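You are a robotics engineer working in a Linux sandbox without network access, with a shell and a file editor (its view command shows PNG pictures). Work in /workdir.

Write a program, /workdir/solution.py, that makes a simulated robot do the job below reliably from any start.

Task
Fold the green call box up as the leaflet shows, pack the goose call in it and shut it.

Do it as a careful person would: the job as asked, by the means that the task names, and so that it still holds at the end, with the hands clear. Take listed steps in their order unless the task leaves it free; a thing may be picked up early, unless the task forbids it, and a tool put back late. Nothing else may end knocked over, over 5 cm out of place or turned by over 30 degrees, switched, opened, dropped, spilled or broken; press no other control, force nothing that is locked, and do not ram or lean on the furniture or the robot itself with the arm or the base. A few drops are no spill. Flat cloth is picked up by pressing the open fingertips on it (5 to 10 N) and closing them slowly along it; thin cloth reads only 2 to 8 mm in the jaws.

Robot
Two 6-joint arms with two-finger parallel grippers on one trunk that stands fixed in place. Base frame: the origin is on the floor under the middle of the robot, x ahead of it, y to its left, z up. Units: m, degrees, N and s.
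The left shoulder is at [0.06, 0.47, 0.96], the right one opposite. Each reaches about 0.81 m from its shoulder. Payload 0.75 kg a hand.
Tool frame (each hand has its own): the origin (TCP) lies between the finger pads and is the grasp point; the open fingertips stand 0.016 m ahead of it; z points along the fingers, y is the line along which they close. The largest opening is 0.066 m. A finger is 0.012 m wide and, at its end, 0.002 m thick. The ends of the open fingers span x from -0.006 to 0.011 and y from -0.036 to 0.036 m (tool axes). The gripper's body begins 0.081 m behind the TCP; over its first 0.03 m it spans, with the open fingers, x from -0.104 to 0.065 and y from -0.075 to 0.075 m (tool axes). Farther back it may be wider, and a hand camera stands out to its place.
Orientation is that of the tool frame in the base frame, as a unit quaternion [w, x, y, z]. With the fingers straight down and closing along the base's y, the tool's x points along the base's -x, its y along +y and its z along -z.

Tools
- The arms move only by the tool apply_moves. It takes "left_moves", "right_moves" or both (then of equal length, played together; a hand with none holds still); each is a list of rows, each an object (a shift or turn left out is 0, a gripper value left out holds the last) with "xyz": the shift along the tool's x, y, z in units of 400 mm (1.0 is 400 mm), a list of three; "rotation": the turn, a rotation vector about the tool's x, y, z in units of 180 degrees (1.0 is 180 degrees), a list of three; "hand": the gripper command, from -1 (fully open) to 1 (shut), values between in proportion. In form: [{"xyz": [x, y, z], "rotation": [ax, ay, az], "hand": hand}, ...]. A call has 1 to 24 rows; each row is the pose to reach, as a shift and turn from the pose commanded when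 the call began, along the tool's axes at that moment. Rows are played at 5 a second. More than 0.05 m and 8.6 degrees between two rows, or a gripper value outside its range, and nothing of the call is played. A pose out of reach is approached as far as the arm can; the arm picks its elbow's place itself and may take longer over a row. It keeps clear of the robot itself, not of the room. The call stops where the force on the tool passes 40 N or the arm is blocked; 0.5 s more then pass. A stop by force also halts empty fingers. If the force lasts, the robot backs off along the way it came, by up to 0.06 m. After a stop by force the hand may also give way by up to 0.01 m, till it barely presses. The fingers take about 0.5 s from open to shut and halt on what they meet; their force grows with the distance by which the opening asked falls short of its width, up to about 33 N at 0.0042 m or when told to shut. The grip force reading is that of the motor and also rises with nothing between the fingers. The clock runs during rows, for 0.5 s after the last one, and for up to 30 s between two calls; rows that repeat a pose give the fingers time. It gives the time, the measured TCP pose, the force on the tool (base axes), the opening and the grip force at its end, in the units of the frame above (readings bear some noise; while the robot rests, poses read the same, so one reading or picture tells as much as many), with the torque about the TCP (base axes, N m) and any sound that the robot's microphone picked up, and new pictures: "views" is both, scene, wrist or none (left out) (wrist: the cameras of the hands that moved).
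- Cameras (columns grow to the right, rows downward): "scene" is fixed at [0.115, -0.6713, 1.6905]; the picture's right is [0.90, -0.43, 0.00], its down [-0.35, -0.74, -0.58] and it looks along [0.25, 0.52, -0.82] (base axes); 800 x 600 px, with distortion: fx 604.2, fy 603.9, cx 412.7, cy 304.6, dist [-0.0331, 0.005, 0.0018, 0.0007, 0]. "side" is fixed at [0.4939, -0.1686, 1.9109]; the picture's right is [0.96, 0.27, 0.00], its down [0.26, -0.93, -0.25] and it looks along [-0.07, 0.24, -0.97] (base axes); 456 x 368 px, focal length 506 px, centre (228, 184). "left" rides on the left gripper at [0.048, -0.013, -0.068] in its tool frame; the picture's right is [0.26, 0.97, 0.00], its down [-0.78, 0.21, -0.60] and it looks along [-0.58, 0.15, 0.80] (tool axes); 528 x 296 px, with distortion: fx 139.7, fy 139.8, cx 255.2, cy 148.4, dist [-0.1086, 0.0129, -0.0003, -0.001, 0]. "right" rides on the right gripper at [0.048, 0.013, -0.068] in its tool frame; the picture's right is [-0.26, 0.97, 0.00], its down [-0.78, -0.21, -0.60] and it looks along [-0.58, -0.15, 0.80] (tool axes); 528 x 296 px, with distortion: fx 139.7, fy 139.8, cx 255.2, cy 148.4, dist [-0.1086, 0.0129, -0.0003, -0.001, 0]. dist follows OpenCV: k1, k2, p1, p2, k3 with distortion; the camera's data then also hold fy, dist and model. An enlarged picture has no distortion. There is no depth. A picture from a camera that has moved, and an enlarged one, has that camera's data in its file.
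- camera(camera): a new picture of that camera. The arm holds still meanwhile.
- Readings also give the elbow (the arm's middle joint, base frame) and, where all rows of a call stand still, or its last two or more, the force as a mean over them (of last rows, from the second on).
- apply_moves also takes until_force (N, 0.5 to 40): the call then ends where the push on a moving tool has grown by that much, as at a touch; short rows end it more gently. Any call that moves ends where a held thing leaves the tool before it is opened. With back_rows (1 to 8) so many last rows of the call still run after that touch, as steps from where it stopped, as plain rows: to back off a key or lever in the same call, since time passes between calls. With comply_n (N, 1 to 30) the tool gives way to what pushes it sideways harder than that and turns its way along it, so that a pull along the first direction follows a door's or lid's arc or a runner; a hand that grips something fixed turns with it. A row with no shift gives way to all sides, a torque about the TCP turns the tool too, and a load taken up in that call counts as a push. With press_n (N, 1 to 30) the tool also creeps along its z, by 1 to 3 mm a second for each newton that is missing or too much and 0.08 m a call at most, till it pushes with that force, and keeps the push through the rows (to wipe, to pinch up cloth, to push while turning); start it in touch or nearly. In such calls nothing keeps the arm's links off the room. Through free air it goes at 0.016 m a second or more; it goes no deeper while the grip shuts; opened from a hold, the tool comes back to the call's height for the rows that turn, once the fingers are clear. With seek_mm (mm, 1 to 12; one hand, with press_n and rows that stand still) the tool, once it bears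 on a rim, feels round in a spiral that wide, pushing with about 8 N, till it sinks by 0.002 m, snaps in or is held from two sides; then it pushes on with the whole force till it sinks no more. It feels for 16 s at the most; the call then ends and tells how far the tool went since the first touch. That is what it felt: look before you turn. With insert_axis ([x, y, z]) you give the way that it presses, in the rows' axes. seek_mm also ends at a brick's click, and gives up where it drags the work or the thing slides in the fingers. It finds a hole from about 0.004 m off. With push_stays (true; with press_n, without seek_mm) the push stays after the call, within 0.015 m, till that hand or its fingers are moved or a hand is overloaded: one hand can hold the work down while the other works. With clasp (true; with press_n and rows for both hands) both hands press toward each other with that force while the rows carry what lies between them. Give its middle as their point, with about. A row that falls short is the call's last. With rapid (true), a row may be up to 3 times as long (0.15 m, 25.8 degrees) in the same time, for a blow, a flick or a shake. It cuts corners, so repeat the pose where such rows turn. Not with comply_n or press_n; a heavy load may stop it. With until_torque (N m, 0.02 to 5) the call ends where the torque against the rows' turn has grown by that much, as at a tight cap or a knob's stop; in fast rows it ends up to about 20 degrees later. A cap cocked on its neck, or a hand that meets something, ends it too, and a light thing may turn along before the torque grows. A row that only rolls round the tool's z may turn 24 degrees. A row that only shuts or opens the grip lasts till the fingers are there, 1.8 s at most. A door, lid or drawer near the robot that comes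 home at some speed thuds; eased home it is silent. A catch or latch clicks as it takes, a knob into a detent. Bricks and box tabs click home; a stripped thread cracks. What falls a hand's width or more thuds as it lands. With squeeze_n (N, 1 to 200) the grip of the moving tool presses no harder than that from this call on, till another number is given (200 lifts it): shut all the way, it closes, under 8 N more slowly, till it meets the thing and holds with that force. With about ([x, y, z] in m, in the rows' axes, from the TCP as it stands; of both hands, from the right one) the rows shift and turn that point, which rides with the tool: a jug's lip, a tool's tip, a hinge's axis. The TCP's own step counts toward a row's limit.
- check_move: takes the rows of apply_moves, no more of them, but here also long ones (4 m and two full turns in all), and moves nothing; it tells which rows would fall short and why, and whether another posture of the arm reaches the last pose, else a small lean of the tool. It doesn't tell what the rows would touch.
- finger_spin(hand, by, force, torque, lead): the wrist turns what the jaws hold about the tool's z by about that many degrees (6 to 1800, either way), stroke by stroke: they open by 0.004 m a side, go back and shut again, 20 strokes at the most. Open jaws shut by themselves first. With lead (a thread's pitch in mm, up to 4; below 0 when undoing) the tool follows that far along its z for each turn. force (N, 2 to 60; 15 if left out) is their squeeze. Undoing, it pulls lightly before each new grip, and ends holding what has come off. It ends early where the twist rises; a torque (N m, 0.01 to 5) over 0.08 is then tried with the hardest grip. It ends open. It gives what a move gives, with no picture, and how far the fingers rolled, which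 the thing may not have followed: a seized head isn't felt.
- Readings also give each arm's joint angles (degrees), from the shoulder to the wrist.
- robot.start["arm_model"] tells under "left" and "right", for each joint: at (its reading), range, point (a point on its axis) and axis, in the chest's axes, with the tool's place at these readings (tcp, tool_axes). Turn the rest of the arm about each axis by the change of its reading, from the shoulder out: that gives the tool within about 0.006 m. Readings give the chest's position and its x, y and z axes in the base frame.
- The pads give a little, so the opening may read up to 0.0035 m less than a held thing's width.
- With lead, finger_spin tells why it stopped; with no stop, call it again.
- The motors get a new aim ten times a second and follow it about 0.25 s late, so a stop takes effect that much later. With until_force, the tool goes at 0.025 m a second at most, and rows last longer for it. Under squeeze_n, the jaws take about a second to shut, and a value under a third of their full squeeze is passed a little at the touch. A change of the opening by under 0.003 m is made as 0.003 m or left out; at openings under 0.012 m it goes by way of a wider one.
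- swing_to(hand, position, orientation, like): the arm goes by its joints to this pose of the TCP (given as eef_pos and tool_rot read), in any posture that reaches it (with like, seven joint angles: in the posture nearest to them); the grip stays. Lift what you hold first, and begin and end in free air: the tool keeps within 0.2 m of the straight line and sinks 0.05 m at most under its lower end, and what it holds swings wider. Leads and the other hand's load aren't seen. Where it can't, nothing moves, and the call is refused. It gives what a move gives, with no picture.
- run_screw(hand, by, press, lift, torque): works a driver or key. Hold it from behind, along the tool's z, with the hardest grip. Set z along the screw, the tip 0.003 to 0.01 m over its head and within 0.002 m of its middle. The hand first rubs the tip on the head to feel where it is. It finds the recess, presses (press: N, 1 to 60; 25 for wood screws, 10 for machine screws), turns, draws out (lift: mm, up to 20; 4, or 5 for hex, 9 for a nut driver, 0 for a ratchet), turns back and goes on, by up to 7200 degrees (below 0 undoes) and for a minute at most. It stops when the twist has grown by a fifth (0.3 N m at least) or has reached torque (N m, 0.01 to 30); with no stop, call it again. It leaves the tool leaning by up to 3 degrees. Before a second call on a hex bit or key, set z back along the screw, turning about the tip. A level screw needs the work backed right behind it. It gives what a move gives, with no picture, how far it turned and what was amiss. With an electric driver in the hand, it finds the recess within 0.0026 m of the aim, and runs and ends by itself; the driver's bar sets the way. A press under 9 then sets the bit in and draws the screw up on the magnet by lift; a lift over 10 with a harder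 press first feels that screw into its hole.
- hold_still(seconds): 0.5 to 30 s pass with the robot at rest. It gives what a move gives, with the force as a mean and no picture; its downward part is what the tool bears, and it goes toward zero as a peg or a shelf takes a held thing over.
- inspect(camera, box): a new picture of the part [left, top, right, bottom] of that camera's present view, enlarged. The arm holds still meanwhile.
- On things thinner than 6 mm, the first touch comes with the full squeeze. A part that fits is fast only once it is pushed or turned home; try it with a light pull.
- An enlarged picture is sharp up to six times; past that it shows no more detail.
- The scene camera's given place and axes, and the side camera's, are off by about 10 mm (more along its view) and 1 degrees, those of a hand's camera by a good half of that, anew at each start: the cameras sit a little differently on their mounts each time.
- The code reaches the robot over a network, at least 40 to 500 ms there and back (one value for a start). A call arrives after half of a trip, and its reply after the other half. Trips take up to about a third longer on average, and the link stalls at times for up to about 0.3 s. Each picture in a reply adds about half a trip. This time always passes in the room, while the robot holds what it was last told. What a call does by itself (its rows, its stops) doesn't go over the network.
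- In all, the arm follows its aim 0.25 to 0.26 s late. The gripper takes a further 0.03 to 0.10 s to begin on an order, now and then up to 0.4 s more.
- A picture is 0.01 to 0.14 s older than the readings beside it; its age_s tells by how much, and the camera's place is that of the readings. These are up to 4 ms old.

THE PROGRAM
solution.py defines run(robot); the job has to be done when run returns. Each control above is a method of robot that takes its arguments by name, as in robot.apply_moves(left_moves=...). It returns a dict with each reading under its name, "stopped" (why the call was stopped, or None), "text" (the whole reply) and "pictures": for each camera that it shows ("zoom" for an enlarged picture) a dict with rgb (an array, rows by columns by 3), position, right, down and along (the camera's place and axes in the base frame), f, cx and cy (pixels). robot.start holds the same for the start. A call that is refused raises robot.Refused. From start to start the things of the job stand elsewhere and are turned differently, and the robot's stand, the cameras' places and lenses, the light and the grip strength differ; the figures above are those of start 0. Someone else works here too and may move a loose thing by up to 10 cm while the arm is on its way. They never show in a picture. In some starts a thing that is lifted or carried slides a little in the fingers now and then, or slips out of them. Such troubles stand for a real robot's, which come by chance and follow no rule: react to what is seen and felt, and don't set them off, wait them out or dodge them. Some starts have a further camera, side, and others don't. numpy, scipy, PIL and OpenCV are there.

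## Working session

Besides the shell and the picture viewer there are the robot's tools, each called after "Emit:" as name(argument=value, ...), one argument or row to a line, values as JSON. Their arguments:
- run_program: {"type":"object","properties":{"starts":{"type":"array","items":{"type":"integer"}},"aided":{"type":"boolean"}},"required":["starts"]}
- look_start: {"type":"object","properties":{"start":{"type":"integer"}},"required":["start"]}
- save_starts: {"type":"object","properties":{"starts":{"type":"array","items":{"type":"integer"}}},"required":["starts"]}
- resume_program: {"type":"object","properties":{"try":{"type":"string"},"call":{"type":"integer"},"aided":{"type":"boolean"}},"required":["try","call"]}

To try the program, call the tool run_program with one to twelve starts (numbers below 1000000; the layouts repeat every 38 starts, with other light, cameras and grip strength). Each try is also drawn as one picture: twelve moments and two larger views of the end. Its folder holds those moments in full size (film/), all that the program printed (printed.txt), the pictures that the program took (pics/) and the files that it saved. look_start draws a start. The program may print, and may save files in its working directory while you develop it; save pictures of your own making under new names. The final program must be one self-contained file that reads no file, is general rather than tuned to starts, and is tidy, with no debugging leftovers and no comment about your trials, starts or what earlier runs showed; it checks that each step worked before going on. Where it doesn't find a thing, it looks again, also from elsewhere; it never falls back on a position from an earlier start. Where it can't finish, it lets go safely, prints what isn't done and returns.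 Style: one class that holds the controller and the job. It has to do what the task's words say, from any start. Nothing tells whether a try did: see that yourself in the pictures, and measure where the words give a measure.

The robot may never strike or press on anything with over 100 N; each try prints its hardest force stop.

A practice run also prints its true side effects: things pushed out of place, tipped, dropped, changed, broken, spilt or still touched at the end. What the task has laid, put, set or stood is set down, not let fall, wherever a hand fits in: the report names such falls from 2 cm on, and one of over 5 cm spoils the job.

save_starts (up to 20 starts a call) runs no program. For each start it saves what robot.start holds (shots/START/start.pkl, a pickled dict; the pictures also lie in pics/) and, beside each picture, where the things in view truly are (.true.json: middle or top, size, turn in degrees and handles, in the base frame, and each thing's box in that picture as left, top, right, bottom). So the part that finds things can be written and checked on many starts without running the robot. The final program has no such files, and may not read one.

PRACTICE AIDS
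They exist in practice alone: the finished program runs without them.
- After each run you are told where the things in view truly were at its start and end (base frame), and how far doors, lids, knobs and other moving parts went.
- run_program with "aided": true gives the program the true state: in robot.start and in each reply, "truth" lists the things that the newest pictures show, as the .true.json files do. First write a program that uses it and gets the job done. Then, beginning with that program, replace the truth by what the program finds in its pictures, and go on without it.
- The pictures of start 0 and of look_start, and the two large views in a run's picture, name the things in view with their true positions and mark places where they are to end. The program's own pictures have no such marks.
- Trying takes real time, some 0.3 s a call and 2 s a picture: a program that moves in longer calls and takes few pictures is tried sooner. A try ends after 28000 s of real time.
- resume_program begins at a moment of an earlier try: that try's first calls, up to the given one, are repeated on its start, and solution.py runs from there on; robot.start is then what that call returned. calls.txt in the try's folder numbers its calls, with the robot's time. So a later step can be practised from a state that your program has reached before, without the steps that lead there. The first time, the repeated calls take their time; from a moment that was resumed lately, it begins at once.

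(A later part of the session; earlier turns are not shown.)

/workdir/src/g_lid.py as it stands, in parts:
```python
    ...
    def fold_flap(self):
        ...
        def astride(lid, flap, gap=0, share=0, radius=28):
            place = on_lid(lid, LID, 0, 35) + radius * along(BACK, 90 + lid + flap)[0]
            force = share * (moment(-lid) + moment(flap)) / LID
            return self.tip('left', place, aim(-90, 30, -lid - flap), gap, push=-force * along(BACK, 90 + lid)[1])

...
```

```bash
cd /workdir && cat src/c_ctl.py src/d_look.py
```

```text
class BoxPacker:
    """The controller of both arms and the job."""

    def __init__(self, robot):
        self.robot = robot
        self.reply = robot.start
        self.offset = {h: np.zeros(6) for h in HANDS}
        self.way = {h: np.zeros(6) for h in HANDS}
        self.command = {h: self.reading(h) for h in HANDS}
        self.goal = {h: Pose(*self.reading(h), OPEN, np.zeros(3)) for h in HANDS}
        self.box = {**FLAT, 'x': 350, 'y': 60, 'z': TABLE}
        self.sounds = []
        self.calibrated = False
        self.mount = {}
        for camera, picture in robot.start['pictures'].items():
            view, (p, R) = view_of(picture), self.reading(camera) if camera in HANDS else (np.zeros(3), np.eye(3))
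            self.mount[camera] = R.T @ (view.p - p), R.T @ view.R

    @property
    def origin(self):
        return np.array([self.box['x'], self.box['y'], TABLE])

    @property
    def yaw(self):
        return self.box['yaw']

    def expect(self, place, yaw):
        self.box.update(x=place[0], y=place[1], yaw=yaw)

    def in_box_frame(self, point):
        return rz(self.yaw).T @ (point - self.origin)

    # ---------------------------------------------------------------- the arms

    def call(self, name, **arguments):
        reply = getattr(self.robot, name)(**arguments)
        if 'left_eef_pos' in reply:
            self.reply = reply
        return reply

    def reading(self, hand):
        w, *xyz = self.reply[hand + '_tool_rot']
        return 1000 * np.array(self.reply[hand + '_eef_pos']), Rotation.from_quat(xyz + [w]).as_matrix()

    def joints(self, hand):
        """The six joint readings, refined by the finer reading of the TCP."""
        q = np.delete(np.array(self.reply[hand + '_joint angles'], float), 2)
        J = np.radians(jacobian(hand, q))
        return q + J.T @ np.linalg.solve(J @ J.T + 2 * np.eye(3), self.reading(hand)[0] - forward(hand, q)[0])

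    def pose(self, hand):
        """Where the tool truly is, as far as the calibration tells."""
        return Pose(*forward(hand, self.joints(hand) + self.offset[hand]), self.goal[hand].gap, np.zeros(3))

    def gap(self, hand):
        return 1000 * self.reply[hand + '_finger_gap']

    def bears(self, hand):
        """Whether something holds the pushing hand back: with nothing there, the soft arm goes on past its goal."""
        return (self.pose(hand).p - self.goal[hand].p) @ unit(self.goal[hand].push) < 12

    def move(self, step=45, turn=8, firm=False, **arguments):
        """Lead one hand or both through lists of poses, in rows of at most `step` and `turn`."""
        routes = {h: arguments.pop(h) for h in HANDS if h in arguments}
        paths = {h: [self.goal[h]] for h in routes}
        for i in range(max(map(len, routes.values()))):
            legs = {h: (paths[h][-1], route[min(i, len(route) - 1)]) for h, route in routes.items()}
            size = max(max(np.linalg.norm(b.p - a.p) / step, np.linalg.norm(turn_of(a.R.T @ b.R)) / turn)
                       for a, b in legs.values())
            count = max(1, int(np.ceil(size - 1e-6)))
            for h, (a, b) in legs.items():
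                paths[h] += [blend(a, b, (k + 1) / count) for k in range(count)]
        self.play({h: self.aims(h, path, firm) for h, path in paths.items()}, **arguments)

    def aims(self, hand, path, firm=False):
        """For each pose after the first, the pose to command so that the soft joints get there.

        With `firm` the push is a least value: the friction of shoulder and elbow is taken to work against it.
        """
        q, way, held, rows = self.joints(hand), self.way[hand], None, []
        for pose in path:
            q = inverse(hand, pose.p, pose.R, q + self.offset[hand])
            if q is None:
                raise Trouble('the %s arm cannot reach its work' % hand)
            q = q - self.offset[hand]
            lead = strain(hand, q, pose.push)
            target = q + lead
            if held is None:
                held = target
                continue
            moved = np.abs(target - held) > 0.06
            way, held = np.where(moved, np.sign(target - held), way), np.where(moved, target, held)
            if firm:
                way[1:3] = np.where(np.abs(lead) > 0.1, np.sign(lead), way)[1:3]
            rows.append((Pose(*forward(hand, target - trail(hand, q, way)), pose.gap, pose.push), pose, way))
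        return rows

    def play(self, rows, again='.', **options):
        """Send rows of (command, goal, way), split to the size and number that a call takes.

        The readings hold friction and jolts, so a first stop whose reason matches `again` does not end the move.
        """
        steps = {h: [] for h in rows}
        last = {h: Pose(*self.command[h], self.goal[h].gap, np.zeros(3)) for h in rows}
        for row in zip(*rows.values()):
            size = max(max(np.linalg.norm(r[0].p - last[h].p) / 49.5,
                           np.linalg.norm(turn_of(last[h].R.T @ r[0].R)) / 8.55) for h, r in zip(rows, row))
            count = max(1, int(np.ceil(size)))
            for h, r in zip(rows, row):
                steps[h] += [(blend(last[h], r[0], (k + 1) / count), r[1], r[2]) for k in range(count)]
                last[h] = r[0]
        for first in range(0, max(map(len, steps.values())), 24):
            moves = {}
            for h in steps:
                part, (p, R) = steps[h][first:first + 24], self.command[h]
                moves[h + '_moves'] = [dict(xyz=(R.T @ (c.p - p) / 400).tolist(),
                                            rotation=(turn_of(R.T @ c.R) / 180).tolist(),
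                                            hand=float(np.clip(1 - 2 * c.gap / OPEN, -1, 1))) for c, _, _ in part]
                self.command[h], self.goal[h], self.way[h] = part[-1][0][:2], part[-1][1], part[-1][2]
            reply = self.call('apply_moves', **moves, **options)
            self.sounds.append(reply.get('heard') or '')
            if reply['stopped']:
                holding = {h: [goal] * 2 for h, goal in self.goal.items() if h not in rows and goal.push.any()}
                for h in HANDS:
                    self.take_over(h)
                if holding and again:
                    self.move(step=10, again=None, **holding)
                row = again and re.search(r'row (\d+).*' + again, reply['stopped'])
                if not row:
                    raise Snag(reply['stopped'])
                return self.move(step=12, again=None, **options, **{
                    h: [goal for _, goal, _ in steps[h][first + int(row[1]) - 1:]] for h in steps})
            if 'out of reach' in reply['text']:
                for h in steps:
                    self.take_over(h)
                return

    def steer(self, hand, poses, step=8):
        """Go from pose to pose, learning on the way the sideways force that the soft waist joint has to make up for."""
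        extra = np.zeros(3)
        for pose in poses:
            self.move(step=step, **{hand: [pose._replace(push=pose.push + extra)]})
            lever = jacobian(hand, self.joints(hand))[:, 0]
            lag = lever @ (pose.p - self.pose(hand).p) / (lever @ lever)
            extra += 900 * STIFFNESS[0] * lag * lever / (lever @ lever)
            extra *= min(1, 8 / np.linalg.norm(extra))

    def travel(self, **poses):
        """Take hands through free air by their joints, to the posture with the wrist bent downward."""
        ends = {h: inverse(h, pose.p, pose.R) for h, pose in poses.items()}
        if any(q is None for q in ends.values()):
            raise Trouble('an arm cannot reach its work')
        starts = {h: self.joints(h) + self.offset[h] for h in poses}
        count = 1
        while True:
            paths = {h: [Pose(*forward(h, starts[h] + k / count * (ends[h] - starts[h])), pose.gap, np.zeros(3))
                         for k in range(count + 1)] for h, pose in poses.items()}
            size = max(max(np.linalg.norm(b.p - a.p) / 47, np.linalg.norm(turn_of(a.R.T @ b.R)) / 8.3,
                           np.abs(ends[h] - starts[h]).max() / count / 12)
                       for h, path in paths.items() for a, b in zip(path, path[1:]))
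            if size <= 1:
                return self.play({h: self.aims(h, path) for h, path in paths.items()})
            count = max(count + 1, int(count * size))

    def take_over(self, hand):
        """Command the pose that keeps the hand where it is: rows count from the commanded pose, which a stop hides."""
        q, self.goal[hand], self.way[hand] = self.joints(hand), self.pose(hand), np.zeros(6)
        p, R = self.command[hand] = forward(hand, q - trail(hand, q, 0))
        try:
            self.call('swing_to', hand=hand, position=(p / 1000).tolist(),
                      orientation=np.roll(Rotation.from_matrix(R).as_quat(), 1).tolist())
        except self.robot.Refused:  # too near the other hand for a swing
            self.command[hand] = self.reading(hand)

    def wait(self, seconds):
        self.call('hold_still', seconds=seconds)

    def tip(self, hand, point, R, gap=0.0, finger=0, push=(0, 0, 0), depth=0.0):
        """The pose that puts a fingertip (+1 or -1 along the tool's y, 0 between them) at a point of the box frame.

        With `depth` the place that far up the fingers goes there instead.
        """
        mirror = np.diag([1.0, SIDE[hand], 1.0])
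        axes = rz(self.yaw) @ mirror
        tcp = np.asarray(point, float) - R @ [2.5, finger * gap / 2, 16 - depth]
        return Pose(self.origin + axes @ tcp, axes @ R @ mirror, float(gap), axes @ np.asarray(push, float))

    def shifted(self, hand, by, gap=None):
        """The hand's goal, moved in the box frame and with no push."""
        goal = self.goal[hand]
        by = rz(self.yaw) @ np.multiply(by, [1, SIDE[hand], 1])
        return Pose(goal.p + by, goal.R, goal.gap if gap is None else gap, np.zeros(3))

    # ---------------------------------------------------------------- the cameras

    def view(self, camera):
        """A new picture, placed where the calibration says that the camera is."""
        view = view_of(self.call('camera', camera=camera)['pictures'][camera])
        p, R = mounted(camera, self.mount[camera], self.joints(camera) + self.offset[camera] if camera in HANDS else None)
        return view._replace(p=p, R=R)

    def gaze(self, hand, target, roll=0, out=35, back=0, distance=220):
        """The pose in which a hand, and so its camera, points at a place on the table."""
        mirror = np.diag([1.0, SIDE[hand], 1.0])
        R = mirror @ aim(roll, out, back) @ mirror
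        return Pose(np.r_[target[:2], TABLE] - distance * R[:, 2], R, OPEN, np.zeros(3))

    def find_blank(self):
        """Search the whole table for the flat blank."""
        for out, back, distance in ((30, -10, 330), (45, -20, 350), (20, 0, 330)):
            self.travel(**{h: self.gaze(h, (370, 50 + 110 * SIDE[h]), 0, out, back, distance) for h in HANDS})
            views = [self.view(camera) for camera in self.mount]
            for first in views:
                box = search([first], {**FLAT, 'x': 350, 'y': 60, 'z': TABLE}, 260, 180)
                fits = [fit([view], search([view], box, 70, 8), AFLOAT) for view in views]
                seen = [state for state, agreed, _ in fits if agreed > 0.8]
                if len(seen) >= 2:
                    return {**box, **{name: np.median([state[name] for state in seen]) for name in 'xy'}}
        raise Trouble('the flat blank is not to be seen')

    def calibrate(self):
        """Learn the joints' offsets and the cameras' places from many views of the flat blank."""
        def shoot(camera):
            view = self.view(camera)
            seen, agreed, _ = fit([view], search([view], box, 60, 8), AFLOAT)
            if agreed > 0.8:
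                shots.append((camera, self.joints(camera) if camera in HANDS else None, view, edges(view, seen, 2)))

        for hand in HANDS:
            self.take_over(hand)
        box, shots = self.find_blank(), []
        middle = placement(box)[0] + rz(box['yaw']) @ [60, 0, 0]
        for hand in HANDS:
            target = np.clip(middle[0], 340, 400), SIDE[hand] * np.clip(SIDE[hand] * middle[1], -40, 150)
            self.travel(**{OTHER[hand]: aside(OTHER[hand])})
            for gaze in GAZES:
                self.travel(**{hand: self.gaze(hand, target, *gaze)})
                shoot(hand)
        self.travel(right=aside('right'))
        for camera in self.mount.keys() - HANDS:
            shoot(camera)
        views = {h: [view for camera, _, view, _ in shots if camera == h] for h in HANDS}
        if min(map(len, views.values())) < 4:
            return
        self.mount.update({h: on_fingers(views[h], self.mount[h]) for h in HANDS})
        box, offset, mount, spread = adjust(box, shots, self.offset, self.mount)
        self.calibrated = spread < 2
        if self.calibrated:
            self.box, self.offset, self.mount = box, offset, mount
            self.goal = {h: self.pose(h) for h in HANDS}

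    def survey(self, out, back, distance):
        """Pictures from all cameras, with both hands held off to the sides and aimed at the box."""
        points = folded(self.box)[0]
        middle = (points.min(axis=0) + points.max(axis=0)) / 2
        target = np.clip(middle[:2], (330, -60), (430, 160))
        self.travel(**{h: self.gaze(h, target + (0, 25 * SIDE[h]), 0, out, back, distance) for h in HANDS})
        return [self.view(camera) for camera in self.mount]

    def look(self, **unsure):
        """Find the box again, and the angles of its creases: those named may be so far from what is expected."""
        loose = {'x': 12, 'y': 12, 'yaw': 5, **dict.fromkeys(list(PANELS)[1:], 4), **unsure}
        fits = []
        for stand in ((45, -5, 300), (55, -20, 320), (38, 8, 340)):
            views = self.survey(*stand)
            for span, turn in ((30, 12), (130, 40)):
                box = settle(views, search(views, self.box, span, turn), {n: a for n, a in loose.items() if a > 4})
                fits.append(fit(views, box, {name: min(a, 20) for name, a in loose.items()}))
                box, self.agreed, self.sure = max(fits, key=lambda found: found[1])
                if self.agreed > (0.7 if len(fits) < 6 else 0.55):
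                    self.box = box
                    return
        raise Trouble('the box is not to be seen in a shape that is known')
```

```bash
cd /workdir && cat src/e_fold.py src/f_sides.py
```

```text
    # ---------------------------------------------------------------- turning the flat blank

    def pin(self, hand, origin, yaw, place, height, push=(0, 0, 0)):
        """The shut fingertips over a place of the blank, when that lies at this origin and yaw."""
        p = origin + rz(yaw) @ [*place, height]
        R = ry(np.clip((340 - p[0]) / 10, -15, 10)) @ rx(-18 * SIDE[hand]) @ DOWN
        return Pose(p - R @ [2.5, 0, 16], R, 0.0, np.asarray(push, float))

    def drag(self, origin, yaw):
        """Slide the blank toward an origin and yaw under one fingertip of each hand, as far as one stroke goes."""
        def extent(angle):
            return (OUTLINE @ rz(angle)[0, :2]).max()

        limit = max(560, self.origin[0] + extent(self.yaw) - 20)
        path = [(self.origin, self.yaw)]
        for t in np.linspace(0, 1, 21)[1:]:
            o, a = self.origin + t * (origin - self.origin), self.yaw + t * (yaw - self.yaw)
            path.append((np.r_[max(min(o[0], limit - extent(a)), min(path[-1][0][0] + 15, 270)), o[1:]], a))

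        def strokes(hand, place):
            for i, (o, a) in enumerate(path):
                pose = self.pin(hand, o, a, place, 3)
                wrist = pose.p - WRIST * pose.R[:, 2] - SHOULDER[hand]
                if pose.p[0] < DECK or not 250 < np.linalg.norm(wrist) < 575:
                    return i
            return len(path)

        def merit(pair):
            count = min(reach[h][place] for h, place in zip(HANDS, pair))
            apart = [rz(a)[:2, :2] @ np.subtract(*pair) for _, a in path[:count]]
            count = next((i for i, d in enumerate(apart) if d[1] < 60 or np.hypot(*d) < 220), count)
            return count, np.hypot(*np.subtract(*pair))

        reach = {h: {place: strokes(h, place) for place in PINS} for h in HANDS}
        pair = max(((a, b) for a in PINS for b in PINS), key=merit)
        path, places = path[:merit(pair)[0]], dict(zip(HANDS, pair))
        if len(path) < 2:
            raise Trouble('the blank lies where the hands cannot turn it')
        self.travel(**{h: self.pin(h, *path[0], places[h], 70) for h in HANDS})
        self.move(**{h: [self.pin(h, *path[0], places[h], 12)] for h in HANDS})
        routes = {}
        for h in HANDS:
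            track = [self.pin(h, *stage, places[h], 3, (0, 0, -8)) for stage in path]
            routes[h] = [blend(self.goal[h], track[0], 0.7), track[0], track[0]]
            for a, b in zip(track, track[1:]):
                routes[h].append(b._replace(push=b.push + 3.5 * unit(b.p - a.p + 1e-9)))
            routes[h] += [track[-1], self.pin(h, *path[-1], places[h], 15), self.pin(h, *path[-1], places[h], 80)]
        self.move(step=25, **routes)
        self.expect(*path[-1])

    def lay_blank(self):
        """Bring the blank to where both hands can work on it, with its lid to the left."""
        for _ in range(8):
            if abs(wrap(self.yaw - 95)) < 6 and np.linalg.norm(self.origin - FLAT_PLACE) < 25:
                return
            self.drag(FLAT_PLACE, 95)
            self.look()
        raise Trouble('the blank does not follow the fingers')

    # ---------------------------------------------------------------- the front and back walls

    def blade(self, end, point, gap, lean=45, push=(0, 0, 0)):
        """The lower fingertip of the hand that works at this end of the box, leaning away from it."""
        return self.tip('left' if end == BACK else 'right', point, aim(-90 * end, 0, lean * end), gap, 1, push)

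    def hold_base(self, end, height=6, force=0, u=None):
        """Both fingertips of the hand that works at this end, spread over the base or over another place `u`."""
        return self.tip('left' if end == BACK else 'right', (u or 15 * end, -22 * end, height), aim(0, 0, 35 * end), 60,
                        push=(0, 0, -force))

    def pry_front(self, clear, low):
        """Raise the edge of the flat front wall by friction alone, until its crease takes a set.

        The fingertip is too blunt to slide under, and it jams on the table. So it is set down `clear` of the edge,
        and the soft waist joint swings it against the edge while it is slowly eased off the table.
        """
        def raised(angle):
            up, normal = along(FRONT, angle)
            return self.blade(FRONT, on_wall(FRONT, WALL - 0.5, angle, 32) + 0.4 * normal - [0, 0, low], 36, 15,
                              min(20 * angle, 290 + 2.4 * angle) / WALL * normal - 20 * up)

        def swung(short, up, push=0, down=0):
            R = rz(-np.degrees(short / inward))
            return Pose(SHOULDER['right'] + R @ reach + [0, 0, up], R @ raised(0).R, 36,
                        push * unit(lever * inward) - [0, 0, down])

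        reach = raised(0).p - SHOULDER['right']
        lever = np.cross([0, 0, 1], reach)
        inward = lever @ rz(self.yaw)[:, 0]
        self.travel(right=swung(15, 60), left=self.hold_base(BACK, 60))
        self.move(step=20, right=[swung(clear, 7 + low)], left=[self.hold_base(BACK, 15)])
        self.move(step=2, right=[swung(clear, 0, 0, 3)], left=[self.hold_base(BACK, force=14)])
        first, *rest = map(raised, (2.8, 3.8, 5.2, 6.6, *np.linspace(8.5, 38, 16)))
        route = [blend(swung(clear, 0, 2, 3), swung(0, 0, 3, 3), t) for t in (0.3, 0.6)]
        self.move(step=12, right=route + [blend(swung(0, 0, 3, 3), first, t) for t in np.linspace(0, 1, 20)])
        self.move(step=12, firm=True, right=rest)
        self.move(step=12, right=[raised(19)._replace(push=np.zeros(3)), swung(22, 20)])
        self.move(right=[swung(30, 90)], left=[self.hold_base(BACK, 12), self.hold_base(BACK, 90)])

    def lift_lid(self):
        """Press the sprung front wall flat, which tips the far end up, and give the lid's crease a set from below."""
        def stick(u, w):
            return self.blade(BACK, (u, 0, w), 0, 40)

        on_front, on_back = (partial(self.hold_base, FRONT, u=u) for u in (-92, 78))
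        self.travel(right=on_front(60), left=stick(300, 60))
        self.move(step=10, right=[on_front(6, 6)], left=[stick(295, 12)])
        self.move(step=15, left=[stick(240, 12)])
        self.move(step=20, right=[on_front(55), on_back(60)])
        self.move(step=8, right=[on_back(15), on_back(6, 12)])
        self.move(step=15, left=[stick(236, 40), stick(222, 84), stick(222, 84), stick(245, 45), stick(300, 30)])
        self.move(left=[stick(300, 90)], right=[on_back(12), self.hold_base(FRONT, 90)])

    def height(self, panel):
        return folded(self.box)[0][OWNER == list(PANELS).index(panel), 2].max() - TABLE

    def loosen(self):
        """Give the front wall and the lid enough of a set for a finger to get under them."""
        for count, clear in enumerate((5, 7, 4, 9) * 4):
            self.lay_blank()
            if self.height('front') < 17:
                self.pry_front(clear, count / 3)
            elif self.height('flap') < 14:
                self.lift_lid()
            else:
                return
            self.look(front=25, back=6, lid=12, flap=6)
        raise Trouble('no fingertip gets under the blank')

    def bend(self, end, angle, radius, gap=0, lean=50, share=1.0):
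        """A fingertip on the front or back wall, with a share of the force that first bends it so far."""
        return self.blade(end, on_wall(end, radius, angle, -22 * end), gap, lean,
                          along(end, angle)[1] * share * moment(angle) / radius)

    def fold_front(self):
        """Get under the front wall and overbend it. The finger stays on it, which holds the box down."""
        self.travel(right=self.blade(FRONT, (-135, 22, 70), 50, 50), left=self.hold_base(BACK, 70))
        self.move(step=20, right=[self.blade(FRONT, (-125, 22, 14), 50, 50)], left=[self.hold_base(BACK, 15)])
        self.move(step=4, right=[self.blade(FRONT, (u, 22, 5), 50, 50) for u in (-118, -102)],
                  left=[self.hold_base(BACK, force=10)])
        self.move(step=10, right=[self.blade(FRONT, on_wall(FRONT, WALL, a, 22) + [9, 0, -7.5], 55 - a / 3, 55 - a / 3,
                                             along(FRONT, a)[1] * moment(a) / WALL) for a in (23, 31)])
        for angles in ((40, 50, 60), (70, 80, 90), (100, 110, 120), (128, 134, 140)):
            self.move(right=[self.bend(FRONT, a, 44, 25, min(40 + a / 10, 52)) for a in angles])
        if not self.bears('right'):
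            raise Snag('the finger missed the front wall')
        self.move(right=[self.bend(FRONT, 140, 44, 0, 52)], left=[self.hold_base(BACK, 12), self.shifted('left', (60, 0, 90))])

    def fold_back(self):
        """Raise the lid out of the way, reach under it to the back wall and bend that in."""
        def finger(u, w, gap=OPEN):
            return self.blade(BACK, (u, 0, w), gap) if gap else self.blade(BACK, (u, -22, w), 0, 50)

        def lid(angle):
            up, inward = along(BACK, 1.66 * angle)
            return self.blade(BACK, on_wall(BACK, WALL, angle) + 92 * up, OPEN, 45, inward * moment(angle) / 150)

        self.travel(left=finger(285, 70))
        self.move(step=15, left=[finger(285, 14)])
        self.move(step=6, left=[finger(278, 5), finger(252, 5)])
        self.move(step=15, left=[finger(238, 60), *map(lid, (25, 32, 40, 48, 56, 64))])
        self.move(step=25, left=[*map(lid, (52, 40, 30)), finger(235, 150), finger(240, 100, 0), finger(235, 25, 0)])
        self.move(step=15, left=[finger(110, 25, 0)])
        self.move(left=[self.bend(BACK, a, 53) for a in (*range(50, 125, 10), 128, 135)])

    def set_walls(self):
        """Let the front wall rise, overbend the back wall in its turn and let that rise too: both then stand square."""
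        def front(angle, radius):
            return self.bend(FRONT, angle, radius, 0, 52, max(0, angle - 90) / 60)

        def back(angle, force):
            return self.bend(BACK, angle, 53)._replace(push=force * rz(self.yaw) @ [-0.25, 0, -1])

        self.wait(15)
        self.move(right=[front(*stage) for stage in ((132, 44), (122, 42), (110, 38), (98, 34), (86, 30))],
                  left=[blend(self.goal['left'], back(136, 10), t) for t in np.linspace(0.2, 1, 5)])
        self.move(left=[back(141, 12), back(145, 14), back(149, 16)])
        self.wait(25)
        self.move(left=[back(a, max(0, a - 90) / 5.5) for a in range(145, 60, -10)])
        self.move(left=[self.shifted('left', (60, 0, 20))], right=[self.shifted('right', (-50, 0, 30))])
        self.box.update({'front': 88, 'back': 88, 'lid': -6, **dict.fromkeys(EARS, -16)})

    def fold_walls(self):
        self.look()
        self.loosen()
        self.fold_front()
        self.fold_back()
        self.set_walls()

    def walls_stand(self):
        self.look(front=80, back=80, lid=20, flap=10, **dict.fromkeys(EARS, 20))
        return self.box['front'] > 72 and self.box['back'] > 68

    # ---------------------------------------------------------------- the ears and the side walls

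    def pinch(self, height, gap, v=30):
        """The right hand astride the front wall."""
        return self.tip('right', (-51.5, v, height), aim(90), gap)

    def turn_box(self):
        """Take the box by its front wall and slide it round, so that each hand faces one of its sides."""
        self.travel(right=self.pinch(100, 44))
        self.move(step=15, right=[self.pinch(28, 44), self.pinch(28, 0), self.pinch(28, 0)])
        (first, start), route = (self.origin, self.yaw), []
        for t in np.linspace(0, 1, 17)[1:]:
            self.expect(first + t**2 * (WORK_PLACE - first), (1 - t) * start)
            route.append(self.pinch(28, 0))
        self.move(right=route)
        self.move(step=15, right=[self.pinch(28, 0), self.pinch(28, 30), self.pinch(100, 30)])

    def box_placed(self):
        self.look()
        return np.linalg.norm(self.origin - WORK_PLACE) < 20 and abs(wrap(self.yaw)) < 6

    def press_base(self, hand, v=15):
        """Hold the box down with the shut fingertips on its base."""
        def stick(height, force=0):
            return self.tip(hand, (-8, v, height), aim(180, 5, -9), push=(0, 0, -force))

        self.travel(**{hand: stick(110)})
        self.move(step=25, **{hand: [stick(14)]})
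        self.move(step=4, **{hand: [stick(3, 12)]})

    def fold_ear(self, hand, end):
        def stick(angle, share=1.0, clear=0):
            up, inward = np.array([-end * sind(angle), cosd(angle), 0]), np.array([-end * cosd(angle), -sind(angle), 0])
            R = rz(end * 14 * max(0, angle - 60) / 95) @ aim(-90, 52)
            return self.tip(hand, [end * 53, 95, 15] + 32 * up - (3.5 + clear) * inward, R,
                            push=inward * share * 0.28 * moment(max(angle, 0)) / 32)

        start = stick(-25, clear=26)
        self.move(**{hand: [start._replace(p=start.p + rz(self.yaw) @ [0, 45 * SIDE[hand], 10]), start]})
        for angles in ((0, 20, 40, 60), (80, 100, 120), (135, 147, 156)):
            self.move(step=8, **{hand: [stick(a) for a in angles]})
        self.wait(10)
        self.move(step=8, **{hand: [stick(a, max(0, a - 90) / 70) for a in (140, 120, 100, 80)]})
        self.move(**{hand: [self.shifted(hand, (0, 75, 12))]})

    def fold_ears(self, hand):
        self.travel(**{hand: self.tip(hand, (70, 190, 80), aim(-90, 52))})
        self.press_base(OTHER[hand])
        for end in (BACK, FRONT):
            self.fold_ear(hand, end)
        self.box.update({'front': 72, 'back': 69, hand + ' front ear': 103, hand + ' back ear': 96})
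        self.move(**{hand: [self.shifted(hand, (0, 0, 90))], OTHER[hand]: [self.shifted(OTHER[hand], (0, 0, 110))]})

    def ears_in(self, hand):
        self.look(front=15, back=15, **{hand + ' front ear': 100, hand + ' back ear': 100})
        return min(self.box[hand + ' front ear'], self.box[hand + ' back ear']) > 75

    def laid_across(self, hand, u, v, w, force=0, lean=62):
        """The shut fingers laid across the top of a side wall."""
        return self.tip(hand, (u, v, w), aim(0, lean), push=(0, 0, -force))

    def grip_front(self, hand, height, gap, force=0, tilt=0, v=40):
        """A hand astride the front wall, out of the other hand's way; `tilt` raises the box's far side."""
        edge = np.array([0, 98.3, 0])
        return self.tip(hand, edge + rx(-tilt) @ ([-51.5, v, height] - edge), aim(90, 0.55 * v + tilt), gap,
                        push=(0, 0, -force))

    def hold_front(self, hand, origin, yaw, v=40):
        """Take the box by its front wall, slide it to a place and hold it down there."""
        if SIDE[hand] * self.origin[1] < -90:  # too far off for this hand
            self.hold_front(OTHER[hand], origin, yaw, v)
            self.let_go(OTHER[hand])
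        grip = partial(self.grip_front, hand, v=v)
        self.travel(**{hand: grip(100, 50), OTHER[hand]: aside(OTHER[hand])})
        self.move(step=15, **{hand: [grip(33, gap) for gap in (50, 0, 0)]})
        if self.gap(hand) < 1:
            raise Snag('the fingers missed the front wall')
        self.expect(origin, yaw)
        self.move(step=10, turn=3, **{hand: [grip(35, 0), grip(33, 0, 10)]})

    def let_go(self, hand):
        self.move(step=15, **{hand: [self.shifted(hand, (0, 0, w), gap) for w, gap in ((0, 0), (0, 30), (67, 30))]})

    def raise_back(self):
        """Press the back wall upright by its right ear: where it sags, its left ear stands in the way of the side."""
        on_ear = partial(self.laid_across, 'right')
        self.travel(right=on_ear(-10, 125, 110), left=aside('left'))
        self.move(right=[on_ear(24, 76, 72)])
        self.move(step=4, right=[on_ear(21, 76, 60, 3), on_ear(7, 76, 48, 6)])
        self.move(right=[on_ear(10, 76, 70), on_ear(-10, 125, 110)])

    def roll_side(self, hand):
        """Raise the outer wall and roll the inner wall over the ears: one finger backs the one, one leads the other."""
        other = OTHER[hand]

        def finger(point, lean, gap=0, push=(0, 0, 0), which=-1):
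            return self.tip(hand, np.add(point, (3, 0, 0)), rx(-lean) @ aim(back=np.clip(lean, 0, 30) / 3 - 25), gap, which, push)

        def lead(*stages):
            self.move(step=12, **{hand: [finger(on_inner_wall(outer, inner, radius), lean, gap, 2 * across(inner)[1])
                                         for outer, inner, radius, lean, gap in stages]})

        def backing(outer, clear=3):
            up, inward = across(outer)
            return finger([0, 98.3, 1.5] + 42 * up - clear * inward, 56, OPEN, which=1)

        if self.box[hand + ' outer'] < 25:
            self.travel(**{hand: finger((0, 265, 70), 47)})
            self.move(step=15, turn=3, **{other: [self.grip_front(other, 33, 0, 2, 13)], hand: [finger((0, 255, 18), 47)]})
            self.move(step=15, **{hand: [finger((0, 205, 18), 47)]})
            self.move(turn=3, **{other: [self.grip_front(other, 33, 0), self.grip_front(other, 33, 0, 10)]})
            lead((22, 30, 38, 50, 0), (35, 48, 38, 50, 0), (52, 75, 38, 50, 30), (65, 98, 38, 52, 62))
            lead((78, 118, 39, 54, 63), (90, 135, 40, 54, 63), (90, 165, 42, 35, 57))
        else:
            self.travel(**{hand: finger((0, 200, 50), 56, OPEN, which=1)})
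            self.move(step=12, **{hand: [backing(70, 25), backing(70), backing(86)]})
            lead((90, 165, 42, 35, 57))
        lead((90, 185, 42, 22, 52), (90, 200, 42, 11, 47))
        lead((90, 225, 42, 0, 37), (90, 245, 42, -7, 26))
        self.box.update({'front': 89, 'back': 87, hand + ' top': 94, hand + ' inner': 86,
                         **{hand + name: 90 for name in (' outer', ' front ear', ' back ear')}})

    def seat_tab(self, hand):
        """Pinch the rolled side shut, then slide down it with a light grip till the tab clicks into its slot.

        The tab drags over the base on its way, so the hand leans out while it closes: that lifts the inner wall.
        """
        def astride(height, gap=0, lean=0, force=0):
            return self.tip(hand, (4, 92, height), rx(-lean) @ aim(back=-25), gap, push=(0, 0, -force))

        for _ in range(3):
            gaps = np.linspace(self.gap(hand), 8, 6)[1:]
            closing = [astride(28 + k / 2, gap, 2.5 * k - 5) for k, gap in enumerate(gaps)]
            self.move(squeeze_n=FULL_GRIP, **{hand: closing + [astride(30, 0, 4), astride(30, 0, 2)]})
            if self.gap(hand) < 11:
                self.move(squeeze_n=10, **{hand: [astride(29)] * 3})
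                with suppress(Snag):
                    self.move(step=2, firm=True, again='left the tool', **{hand: [astride(27, 0, -1, 9), astride(16, 0, -3, 9)]})
                if 'click' in self.sounds:
                    break
            gap = self.gap(hand) + 5
            self.move(**{hand: [self.shifted(hand, (0, 0, 0), gap)] * 2 + [astride(27, gap, -7)]})
        gap = 30 if 'click' in self.sounds else OPEN
        self.move(step=15, squeeze_n=FULL_GRIP, **{hand: [astride(22, gap)] * 2 + [astride(120, gap)]})

    def press_side(self, hand):
        """Press on top of the rolled side, so that its tab is fully home."""
        self.move(**{hand: [self.laid_across(hand, -5, 82, 110), self.laid_across(hand, -5, 82, 74)]})
        for force in (8, 14):
            self.move(step=3, **{hand: [self.laid_across(hand, -5, 82, 65, force)] * 2})
            if 'click' in self.sounds:
                break
        self.move(step=20, **{hand: [self.laid_across(hand, -5, 82, 80), self.laid_across(hand, -5, 110, 110)]})

    def lock_side(self, hand):
        if self.box[hand + ' outer'] < 78:
            self.sounds.clear()
            if hand == 'left':
                self.raise_back()
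            self.hold_front(OTHER[hand], (400, 0), -11 * SIDE[hand])
            self.roll_side(hand)
            self.seat_tab(hand)
            self.let_go(OTHER[hand])
            if 'click' not in self.sounds:
                return
        self.press_side(hand)

    def side_locked(self, hand):
        clicked = 'click' in self.sounds
        self.look(front=15, back=15, **{hand + name: 70 for name in (' outer', ' top', ' inner')[:1 if clicked else 3]})
        return clicked and self.box[hand + ' outer'] > 78
```

```bash
cd /workdir && cat dev/dry.py dev/s9.py dev/hook.py dev/mk.py dev/sum.sh dev/w.py; ls dev
```

```text
# dry run of solution.py on a kinematic stand-in: reach, joint limits, clearances to table, deck and the other hand
import sys,pickle,numpy as np,os
from scipy.spatial import cKDTree
start=pickle.load(open('shots/%s/start.pkl'%(sys.argv[1] if len(sys.argv)>1 else 8),'rb'))
import json; start['truth']=[t for c in start['pictures'] for t in json.load(open('shots/%s/pics/000_%s.true.json'%(sys.argv[1] if len(sys.argv)>1 else 8,c)))['things']]
src=open('solution.py').read(); os.makedirs('/tmp/dry',exist_ok=True); os.chdir('/tmp/dry'); G={}; exec(src,G); G['DRY']=True; G['say']=lambda *a:print(*a) if a[0]=='==' else None
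globals().update({k:G[k] for k in 'forward inverse linkage turn_by Rotation LIMITS HANDS Dev'.split()})
def boxpts(x,y,z,d=8):
    g=np.stack(np.meshgrid(*[np.linspace(a,b,max(2,int(abs(b-a)/d)+1)) for a,b in(x,y,z)]),-1).reshape(-1,3); return g
def hand_pts(h,gap):
    P=[boxpts((-20,20),(-75,75),(-70,-95)),boxpts((20,35),(-40,40),(-90,-95)),boxpts((-30,25),(-28,28),(-95,-165)),boxpts((-104,-60),(-22,22),(-92,-130)),boxpts((-60,-30),(-15,15),(-110,-130)),
       boxpts((45,65),np.array([-23,-3])*(1 if h=='left' else -1),(-68,-88)),boxpts((-35,35),(-35,35),(-165,-235),12)]
    F=[]
    for t in np.arange(8,88,6):
        w=min(6+.34*t,27); a=.09*t; b=min(2+.37*t,24)
        for s in(1,-1): F+=[[2.5+x,s*(gap/2+y),16-t] for x in(-w,0,w) for y in(a,b)]
    return np.vstack(P),np.array(F)
class Fake:
    class Refused(Exception): pass
    def __init__(s):
        s.start=start; s.t=0; s.n=0; s.q={h:np.delete(np.array(start[h+'_joint angles']),2) for h in HANDS}; s.gap={h:66. for h in HANDS}; s.dev=None
    def state(s):
        r=dict(heard='click',stopped=None,text='',time=s.t,pictures={},truth=start['truth'])
        for h in HANDS:
            p,R=forward(h,s.q[h]); x=Rotation.from_matrix(R).as_quat()
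            r.update({h+'_eef_pos':p/1000,h+'_tool_rot':[x[3],*x[:3]],h+'_joint angles':np.insert(s.q[h],2,0),h+'_finger_gap':max(s.gap[h],3)/1000,h+'_wrist_force':np.zeros(3),h+'_gripper_force':0})
        return r
    def hold_still(s,seconds): s.t+=seconds; s.n+=1; return s.state()
    def camera(s,**k): s.n+=1; return s.state()
    inspect=swing_to=camera
    def apply_moves(s,**k):
        s.n+=1; rows={h:k[h+'_moves'] for h in HANDS if h+'_moves' in k}; base={h:forward(h,s.q[h]) for h in rows}; worst={}
        def note(key,v,lim):
            if v<lim: worst[key]=min(worst.get(key,1e9),v)
        N=len(next(iter(rows.values())))
        for i in range(N):
            for h in rows:
                r=rows[h][i]; p,R=base[h]; q=inverse(h,p+R@np.array(r['xyz'])*400,R@turn_by(np.array(r['rotation'])*180),s.q[h])
                if q is None: note(h+' unreachable',0,1); continue
                note(h+' jump',-np.abs(q-s.q[h]).max(),-20); s.q[h]=q; s.gap[h]=33*(1-r['hand'])
                m=np.minimum(q-LIMITS[0],LIMITS[1]-q); note('%s limit j%d'%(h,m.argmin()),m.min(),6); note(h+' singular',abs(q[4]),14)
            W={}
            for h in HANDS:
                q=s.q[h]+s.dev.offset[h]; p,R,pts,_=linkage(h,q); B,F=hand_pts(h,s.gap[h]); B=p+B@R.T; F=p+F@R.T; W[h]=np.vstack([B,F])
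                if h in rows:
                    note(h+' table',B[:,2].min()-740,5); X=W[h]; note(h+' deck',np.maximum(X[:,0]-180,X[:,2]-835).min(),15)
            if s.travelling:
                P=G['folded'](s.dev.box)[0]; M=np.array([P[G['OWNER']==k].mean(0) for k in range(len(G['RIMS']))])[G['OWNER']]; P=np.vstack([P+t*(M-P) for t in (0,.2,.4,.6,.8)])
                for h in rows: note(h+' box',cKDTree(P).query(W[h],distance_upper_bound=40)[0].min(),18)
            note('hands',cKDTree(W['left']).query(W['right'],distance_upper_bound=40)[0].min(),22)
        s.t+=.2*N+.7
        if worst: print('  #%d'%s.dev.n,[fr.name+':%d'%fr.lineno for fr in __import__('traceback').extract_stack() if fr.filename=='<string>' and fr.name not in('call','play','move','travel','run','<lambda>')][-1:],{a:round(float(b)) for a,b in worst.items()})
        return s.state()
f=Fake(); init=Dev.__init__
def init2(s,robot):
    init(s,robot); f.dev=s
    if G.get('STATE'):
        for h in HANDS: f.q[h]=inverse(h,*s.command[h],np.array([45,30,100,0,120,0.])); f.gap[h]=s.goal[h].gap
        s.reply=f.state()
    else: s.T=G['truth_of'](start); tb(s); s.callat=[np.array(s.T['goose call']['centre'])*1000,s.T['goose call']['yaw']]
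tb=Dev.true_box; Dev.__init__=init2; Dev.true_box=lambda s:None
Dev.miss=lambda s,h:np.zeros(3); Dev.view=lambda s,c:None; G['on_fingers']=lambda v,m:m
G['search']=lambda v,b,*a:dict(f.dev.box); G['fit']=lambda v,b,l,*a,**k:(b,1,dict.fromkeys(l,0)); G['edges']=lambda *a:None; G['adjust']=lambda b,sh,o,m:(b,o,m,0); G['settle']=lambda v,b,l:b
G['calls_in']=lambda v:[(0,*getattr(f.dev,'callat',(G['PARK'],90)))]
rc=Dev.release_call
def rel(s): s.callat=(G['PARK'],90); rc(s)
Dev.release_call=rel
pc=Dev.put_call_in
def pci(s,*a): r=pc(s,*a); s.callat=(s.origin+[5,0,16],90); return r
Dev.put_call_in=pci
gp=Dev.gap; Dev.gap=lambda s,h:31 if sys._getframe(1).f_code.co_name in('take_call','carry') else gp(s,h)
tr=Dev.travel; f.travelling=False
def trav(s,**k):
    f.travelling=True; r=tr(s,**k); f.travelling=False; return r
Dev.travel=trav
G['run'](f); print('time %.0f calls %d'%(f.t,f.n))
NAMES='cal parked walls faced earsL earsR sideL sideR flap wingL wings packed shut'.split()
class Dev2(Dev):
    def look(c,**k):
        try: BoxPacker.look(c,**k)
        except Trouble: say('  look 0.00 [] {}'); raise
        if DRY:
            if 'flap' in k and 'front' in k and c.box['back']<20: c.box.update(**({'lid':8} if c.box['front']>5 else {'front':25}))
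            return
        if not c.T: say('  look %.2f [] {}'%c.agreed); say('  SEEN',{n:round(a) for n,a in c.box.items() if k.get(n) or n in('x','y','yaw')}); return
        seen=dict(c.box); c.true_box(); true=dict(c.box); c.box=seen
        d={n:seen[n]-true[n] for n in seen}
        say('  look %.2f'%c.agreed,fmt([d['x'],d['y'],wrap(d['yaw'])],1),{n:(round(seen[n]),round(true[n]),round(c.sure[n])) for n in list(PANELS)[1:] if abs(d[n])>5})
        if np.hypot(d['x'],d['y'])>9: say('LOOKOFF%.0f'%np.hypot(d['x'],d['y']))
    def bears(c,h):
        say('  bears %.1f'%((c.pose(h).p-c.goal[h].p)@unit(c.goal[h].push))); return DRY or super().bears(h)
    def loosen(c): super().loosen(); c.mark('loose')
    def withdraw(c): say('WITHDRAW'); super().withdraw()
    def steps(c):
        S=super().steps(); c.names={id(s[1]):n for s,n in zip(S,NAMES)}
        return S[([None]+NAMES).index({'loose':'parked'}.get(MARK,MARK)):NAMES.index(UNTIL or 'shut')+1]
    def attempt(c,work,check):
        n=c.names[id(work)]; ok=super().attempt(work,check) or DRY
        if n=='cal': say('offset',*[fmt(c.offset[h],2) for h in HANDS]); c.off()
        if ok: c.mark(n)
        else:
            say('FAILED-'+n); c.mark('failed'+n); c.fails=getattr(c,'fails',0)+1
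            if c.fails>=FAILS: raise SystemError('enough')
        return ok
def run(robot):
    global FMIN; FMIN=16
    c=Dev2(robot)
    try: c.run()
    except SystemError: pass
    finally: c.done()
def _tab(c,h):
    if DRY or not c.T: return
    o,t,i=(c.T.get('green call box %s %s'%(h,n),{'now':0})['now'] for n in('outer wall','wall top','inner wall')); say('  tab t%.0f i%.0f'%(t,i))
def _press(c,h): _tab(c,h); BoxPacker.press_side(c,h)
Dev2.press_side=_press

# ------------------------------------------------------------------ development harness
import pickle, time, base64, zlib
_out=open('out.txt','w')
def say(*a): print(*a,file=_out,flush=True)
def fmt(v,k=0): return '['+' '.join('%.*f'%(k,x) for x in v)+']'
SHORT={'front wall':'F','back wall':'B','lid':'Lid','tuck flap':'T'}
for _a in('left','right'):
    for _n,_k in(('front ear','fe'),('back ear','be'),('outer wall','o'),('wall top','t'),('inner wall','i'),('lid wing','w')): SHORT[_a+' '+_n]=_a[0].upper()+_k
def truth_of(r): return {t['name']:t for t in r.get('truth',[])}
class Dev(BoxPacker):
    SKIP=('robot','reply','log','marks','shown','pics','rows')
    def __init__(s,robot):
        super().__init__(robot); s.n=0; s.rows={}; s.pics=[]; s.T={}; s.fing={}; s.log=[]; s.marks={}; s.shown={}; s.cams={k:{a:(b if a!='rgb' else b.shape) for a,b in v.items()} for k,v in robot.start.get('pictures',{}).items()}
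        global STATE,MARK; STATE=MARK=None
        if STATES and (DRY or robot.start['time']>5): _,MARK,STATE=min(STATES,key=lambda e:0 if DRY else np.abs(np.array(e[0])-s.key()).sum())
        if STATE: s.__dict__.update(pickle.loads(zlib.decompress(base64.b64decode(STATE)))); s.goal={h:Pose(*g) for h,g in s.goal.items()}
    def key(s): return [*s.reply['left_eef_pos'],*s.reply['right_eef_pos'],s.reply['time']/1000]
    def mark(s,name):
        d={k:v for k,v in s.__dict__.items() if k not in s.SKIP}; d['goal']={h:tuple(g) for h,g in s.goal.items()}
        s.marks[name]=(s.n,pickle.dumps(d),s.key()); pickle.dump(s.marks,open('marks.pkl','wb')); say('==',name,'call',s.n,'t=%.0f'%s.reply['time'])
    def local(s,h):
        P=s.pose(h); return rz(s.yaw).T@(P.p+P.R@[2.5,s.fing.get(h,0)*s.goal[h].gap/2,16]-s.origin)*[1,SIDE[h],1]
    def call(s,name,**k):
        r=super().call(name,**k); s.n+=1
        s.log.append((s.n,name,{a:b for a,b in k.items() if not a.endswith('moves')},{a:b for a,b in r.items() if a!='pictures'},dict(s.command),{h:tuple(g) for h,g in s.goal.items()},dict(offset=dict(s.offset),box=dict(s.box),moves={a:b for a,b in k.items() if a.endswith('moves')},where=[f.name for f in __import__('traceback').extract_stack()][-8:])))
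        s.T.update(truth_of(r))
        if name=='camera' and not DRY: s.pics.append(dict(n=s.n,camera=k['camera'],picture=r['pictures'][k['camera']],q={h:s.joints(h) for h in HANDS},offset=dict(s.offset),mount=dict(s.mount),box=dict(s.box),truth=dict(s.T),after=list(s.marks)[-1:] ))
        if name in('apply_moves','hold_still','swing_to'):
            o='#%d'%s.n
            for h in HANDS:
                if h+'_moves' in k:
                    P=s.pose(h); g=s.goal[h]; e=rz(s.yaw).T@(P.p-g.p)*[1,SIDE[h],1]
                    o+=' %s%s e%s'%(h[0].upper(),fmt(s.local(h)),fmt(e))
                    if g.gap<12: o+=' g%.1f'%s.gap(h)
                    if np.linalg.norm(r[h+'_wrist_force'])>FMIN: o+=' F'+fmt(rz(s.yaw).T@r[h+'_wrist_force']*[1,SIDE[h],1])
            T=truth_of(r); now={SHORT[n[15:]]:round(t['now']) for n,t in sorted(T.items()) if 'now' in t}
            b=T.get('green call box')
            if b: now['box']=(*[round(1000*x) for x in b['centre']],round(b['yaw']+90))+((b['tilt'],) if b['tilt'] else ())
            b=T.get('goose call')
            if b: now['call']=(*[round(1000*x) for x in b['centre']],round(b['yaw']))+((b['tilt'],) if b['tilt'] else ())
            o+=' |'+''.join(' %s=%s'%(a,str(v).replace(' ','')) for a,v in now.items() if s.shown.get(a,0)!=v); s.shown.update(now)
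            extra=[l[:110] for l in r['text'].split('\n') if l and not l.startswith(('time','left','right','chest','stops so far'))]
            say(o,*[l[:170] for l in extra])
        return r
    def tip(s,hand,point,R,gap=0.,finger=0,*a,**k):
        s.fing[hand]=finger*SIDE[hand]; return super().tip(hand,point,R,gap,finger,*a,**k)
    def true_box(s):
        b=s.T['green call box']; s.expect(1000*np.array(b['centre']),b['yaw']+90); s.box.update({n[15:].replace('wall top','top').replace(' wall','').replace('lid wing','wing').replace('tuck ',''):t['now'] for n,t in s.T.items() if 'now' in t})
    def off(s):
        b=s.T.get('green call box')
        if b and not DRY: say('  seen-true',fmt([s.box['x']-1000*b['centre'][0],s.box['y']-1000*b['centre'][1],wrap(s.yaw-b['yaw']-90)],1))
    def snap(s,cam='scene',size=520,at=(0,0,50)):
        if DRY: return
        c=s.cams[cam]; d=(s.origin+at)/1000-c['position']; z=d@c['along']
        u=c['cx']+c['f']*(d@c['right'])/z; v=c['cy']+c['f']*(d@c['down'])/z; w=c['f']*size/z/2000
        H,W=c['rgb'][:2]; hh=w*H/W; u=np.clip(u,w,W-w); v=np.clip(v,hh,H-hh)
        return s.call('inspect',camera=cam,box=[int(u-w),int(v-hh),int(u+w),int(v+hh)])
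    def done(s): pickle.dump(s.log,open('log.pkl','wb')); pickle.dump(s.pics,open('pics.pkl','wb'))
DRY=False; FMIN=20
import os,sys,pickle,base64,zlib,glob
# mk.py exp.py [run:mark ...]: solution.py = src + harness + experiment
src=''.join(open(f).read() for f in sorted(glob.glob('src/*.py')) if 'z_' not in f)+open('dev/hook.py').read()
states=[]
for a in sys.argv[2:]:
    run,mark=a.split(':'); run=sorted(glob.glob('runs/'+run+'*'))[0]; n,d=pickle.load(open(run+'/marks.pkl','rb'))[mark][:2]
    m=pickle.load(open(run+'/marks.pkl','rb'))[mark]
    if len(m)>2: key=m[2]
    else:
        r=[l[3] for l in pickle.load(open(run+'/log.pkl','rb')) if l[0]<=n and 'left_eef_pos' in l[3]][-1]; key=[*r['left_eef_pos'],*r['right_eef_pos'],r['time']/1000]
    states.append((list(map(float,key)),mark,base64.b64encode(zlib.compress(d)).decode())); print('resume',run[5:],'call',n)
src+='STATES=%r\nUNTIL=%r\nFAILS=%d\n'%(states,os.environ.get('U'),int(os.environ.get('F',99)))
open('solution.py','w').write(src+open('dev/'+sys.argv[1]).read())
#!/bin/bash
# one line per step of each run of a batch
for r in runs/$1*; do echo "$r"; python3 - $r <<'P'
import sys,re
st={};line=[];shown={}
for l in open(sys.argv[1]+'/out.txt'):
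    if l.startswith('#'):
        for k,v in re.findall(r' (\w+)=(\S+)',l.split('|',1)[1]): st[k]=v
        n=l.split()[0]
        if 'stopped' in l: line.append(n+('SLIP' if 'left the tool' in l else 'stop'))
        if 'heard' in l: line.append(n+l.split('heard:')[1].split()[0])
        if 'out of reach' in l: line.append(n+'reach')
    elif l.startswith('=='):
        d=' '.join('%s=%s'%(k,v) for k,v in st.items() if shown.get(k,'0')!=v and (k in('box','call') or abs(int(v)-int(shown.get(k,0)))>3)); shown.update({k:v for k,v in st.items() if ' %s='%k in ' '+d})
        w=l.split(); print(' ',w[1],w[3],d,*line); line=[]
    elif l.startswith('  look'):
        m=re.match(r'  look (\S+) (\[.*?\]) (.*)',l); big={k:v for k,v in eval(m[3]).items() if abs(v[0]-v[1])>(22 if 'ear' in k else 9)}
        if float(m[1])<.9 or big: line.append('look%s%s'%(m[1],str(big).replace(' ','') if big else ''))
    elif not l.startswith(('offset','  seen')): line.append(l.strip()[:100])
print('  END',' '.join('%s=%s'%(k,v) for k,v in st.items() if shown.get(k,'0')!=v and (k in('box','call') or abs(int(v)-int(shown.get(k,0)))>3)),*line)
P
grep -h "Trouble\|Error\|Not done" $r/printed.txt | tail -1; done
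# w.py RUN function [count]: the log lines of the calls made inside a function
exec(open('/workdir/dev/lib.py').read())
run=sorted(glob.glob('runs/'+sys.argv[1]+'*'))[0]; L=pickle.load(open(run+'/log.pkl','rb')); lines={int(l.split()[0][1:]):l.strip() for l in open(run+'/out.txt') if l[0]=='#'}
out=[lines[l[0]][:200] for l in L if set(sys.argv[2].split(','))&set(l[6]['where']) and l[0] in lines]
print('\n'.join(out[:int(sys.argv[3])] if len(sys.argv)>3 else out))
cal1.py
cal2.py
cal3.py
cal4.py
cal5.py
ctl.py
dbg.py
deck.py
dry.py
e1.py
e10.py
e2.py
e3.py
e4.py
e5.py
e6.py
e7.py
e8.py
e9.py
ed.py
ez.py
fg.py
fg2.py
fr1.py
g_lid_076.py
geo.py
hook.py
jl.py
jq.py
kin.py
lay.py
lay2.py
lib.py
lib0.py
lk.py
mk.py
mont.py
mx.py
o.sh
p1.py
p2.py
pry.py
rect.py
rect2.py
s1.py
s2.py
s3.py
s4.py
s5.py
s6.py
s7.py
s8.py
s9.py
sil.py
stiff.py
stiff2.py
sum.sh
t1.py
tab.py
tabmap.png
tabmap.py
tile.py
top.py
vis0.py
w.py
```

```bash
cd /workdir && cat dev/ed.py && grep -n "def fold_flap" -A32 dev/g_lid_076.py; sed -i 's/aim(-90, 30, -lid - flap)/aim(-90, 15, -lid - flap)/' src/g_lid.py && F=2 python3 dev/mk.py s9.py && python3 dev/dry.py 1 | sed -n '/== sideR/,$p'
```

```text
def sub(f,a,b):
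    f='/workdir/src/'+f; s=open(f).read(); assert s.count(a)==1,(f,a,s.count(a)); open(f,'w').write(s.replace(a,b))
def cut(f,a,b,new):
    f='/workdir/src/'+f; s=open(f).read(); i=s.index(a); j=s.index(b,i) if b else len(s); open(f,'w').write(s[:i]+new+s[j:])
== sideR call 168 t=444
  #174 ['fold_flap:1289'] {'left jump': -25}
== flap call 181 t=474
== wingL call 193 t=506
== wings call 205 t=538
== packed call 217 t=567
  #219 ['shut_lid:1343'] {'right table': -4}
== shut call 238 t=628
The box is folded, packed and shut.
time 628 calls 238
```

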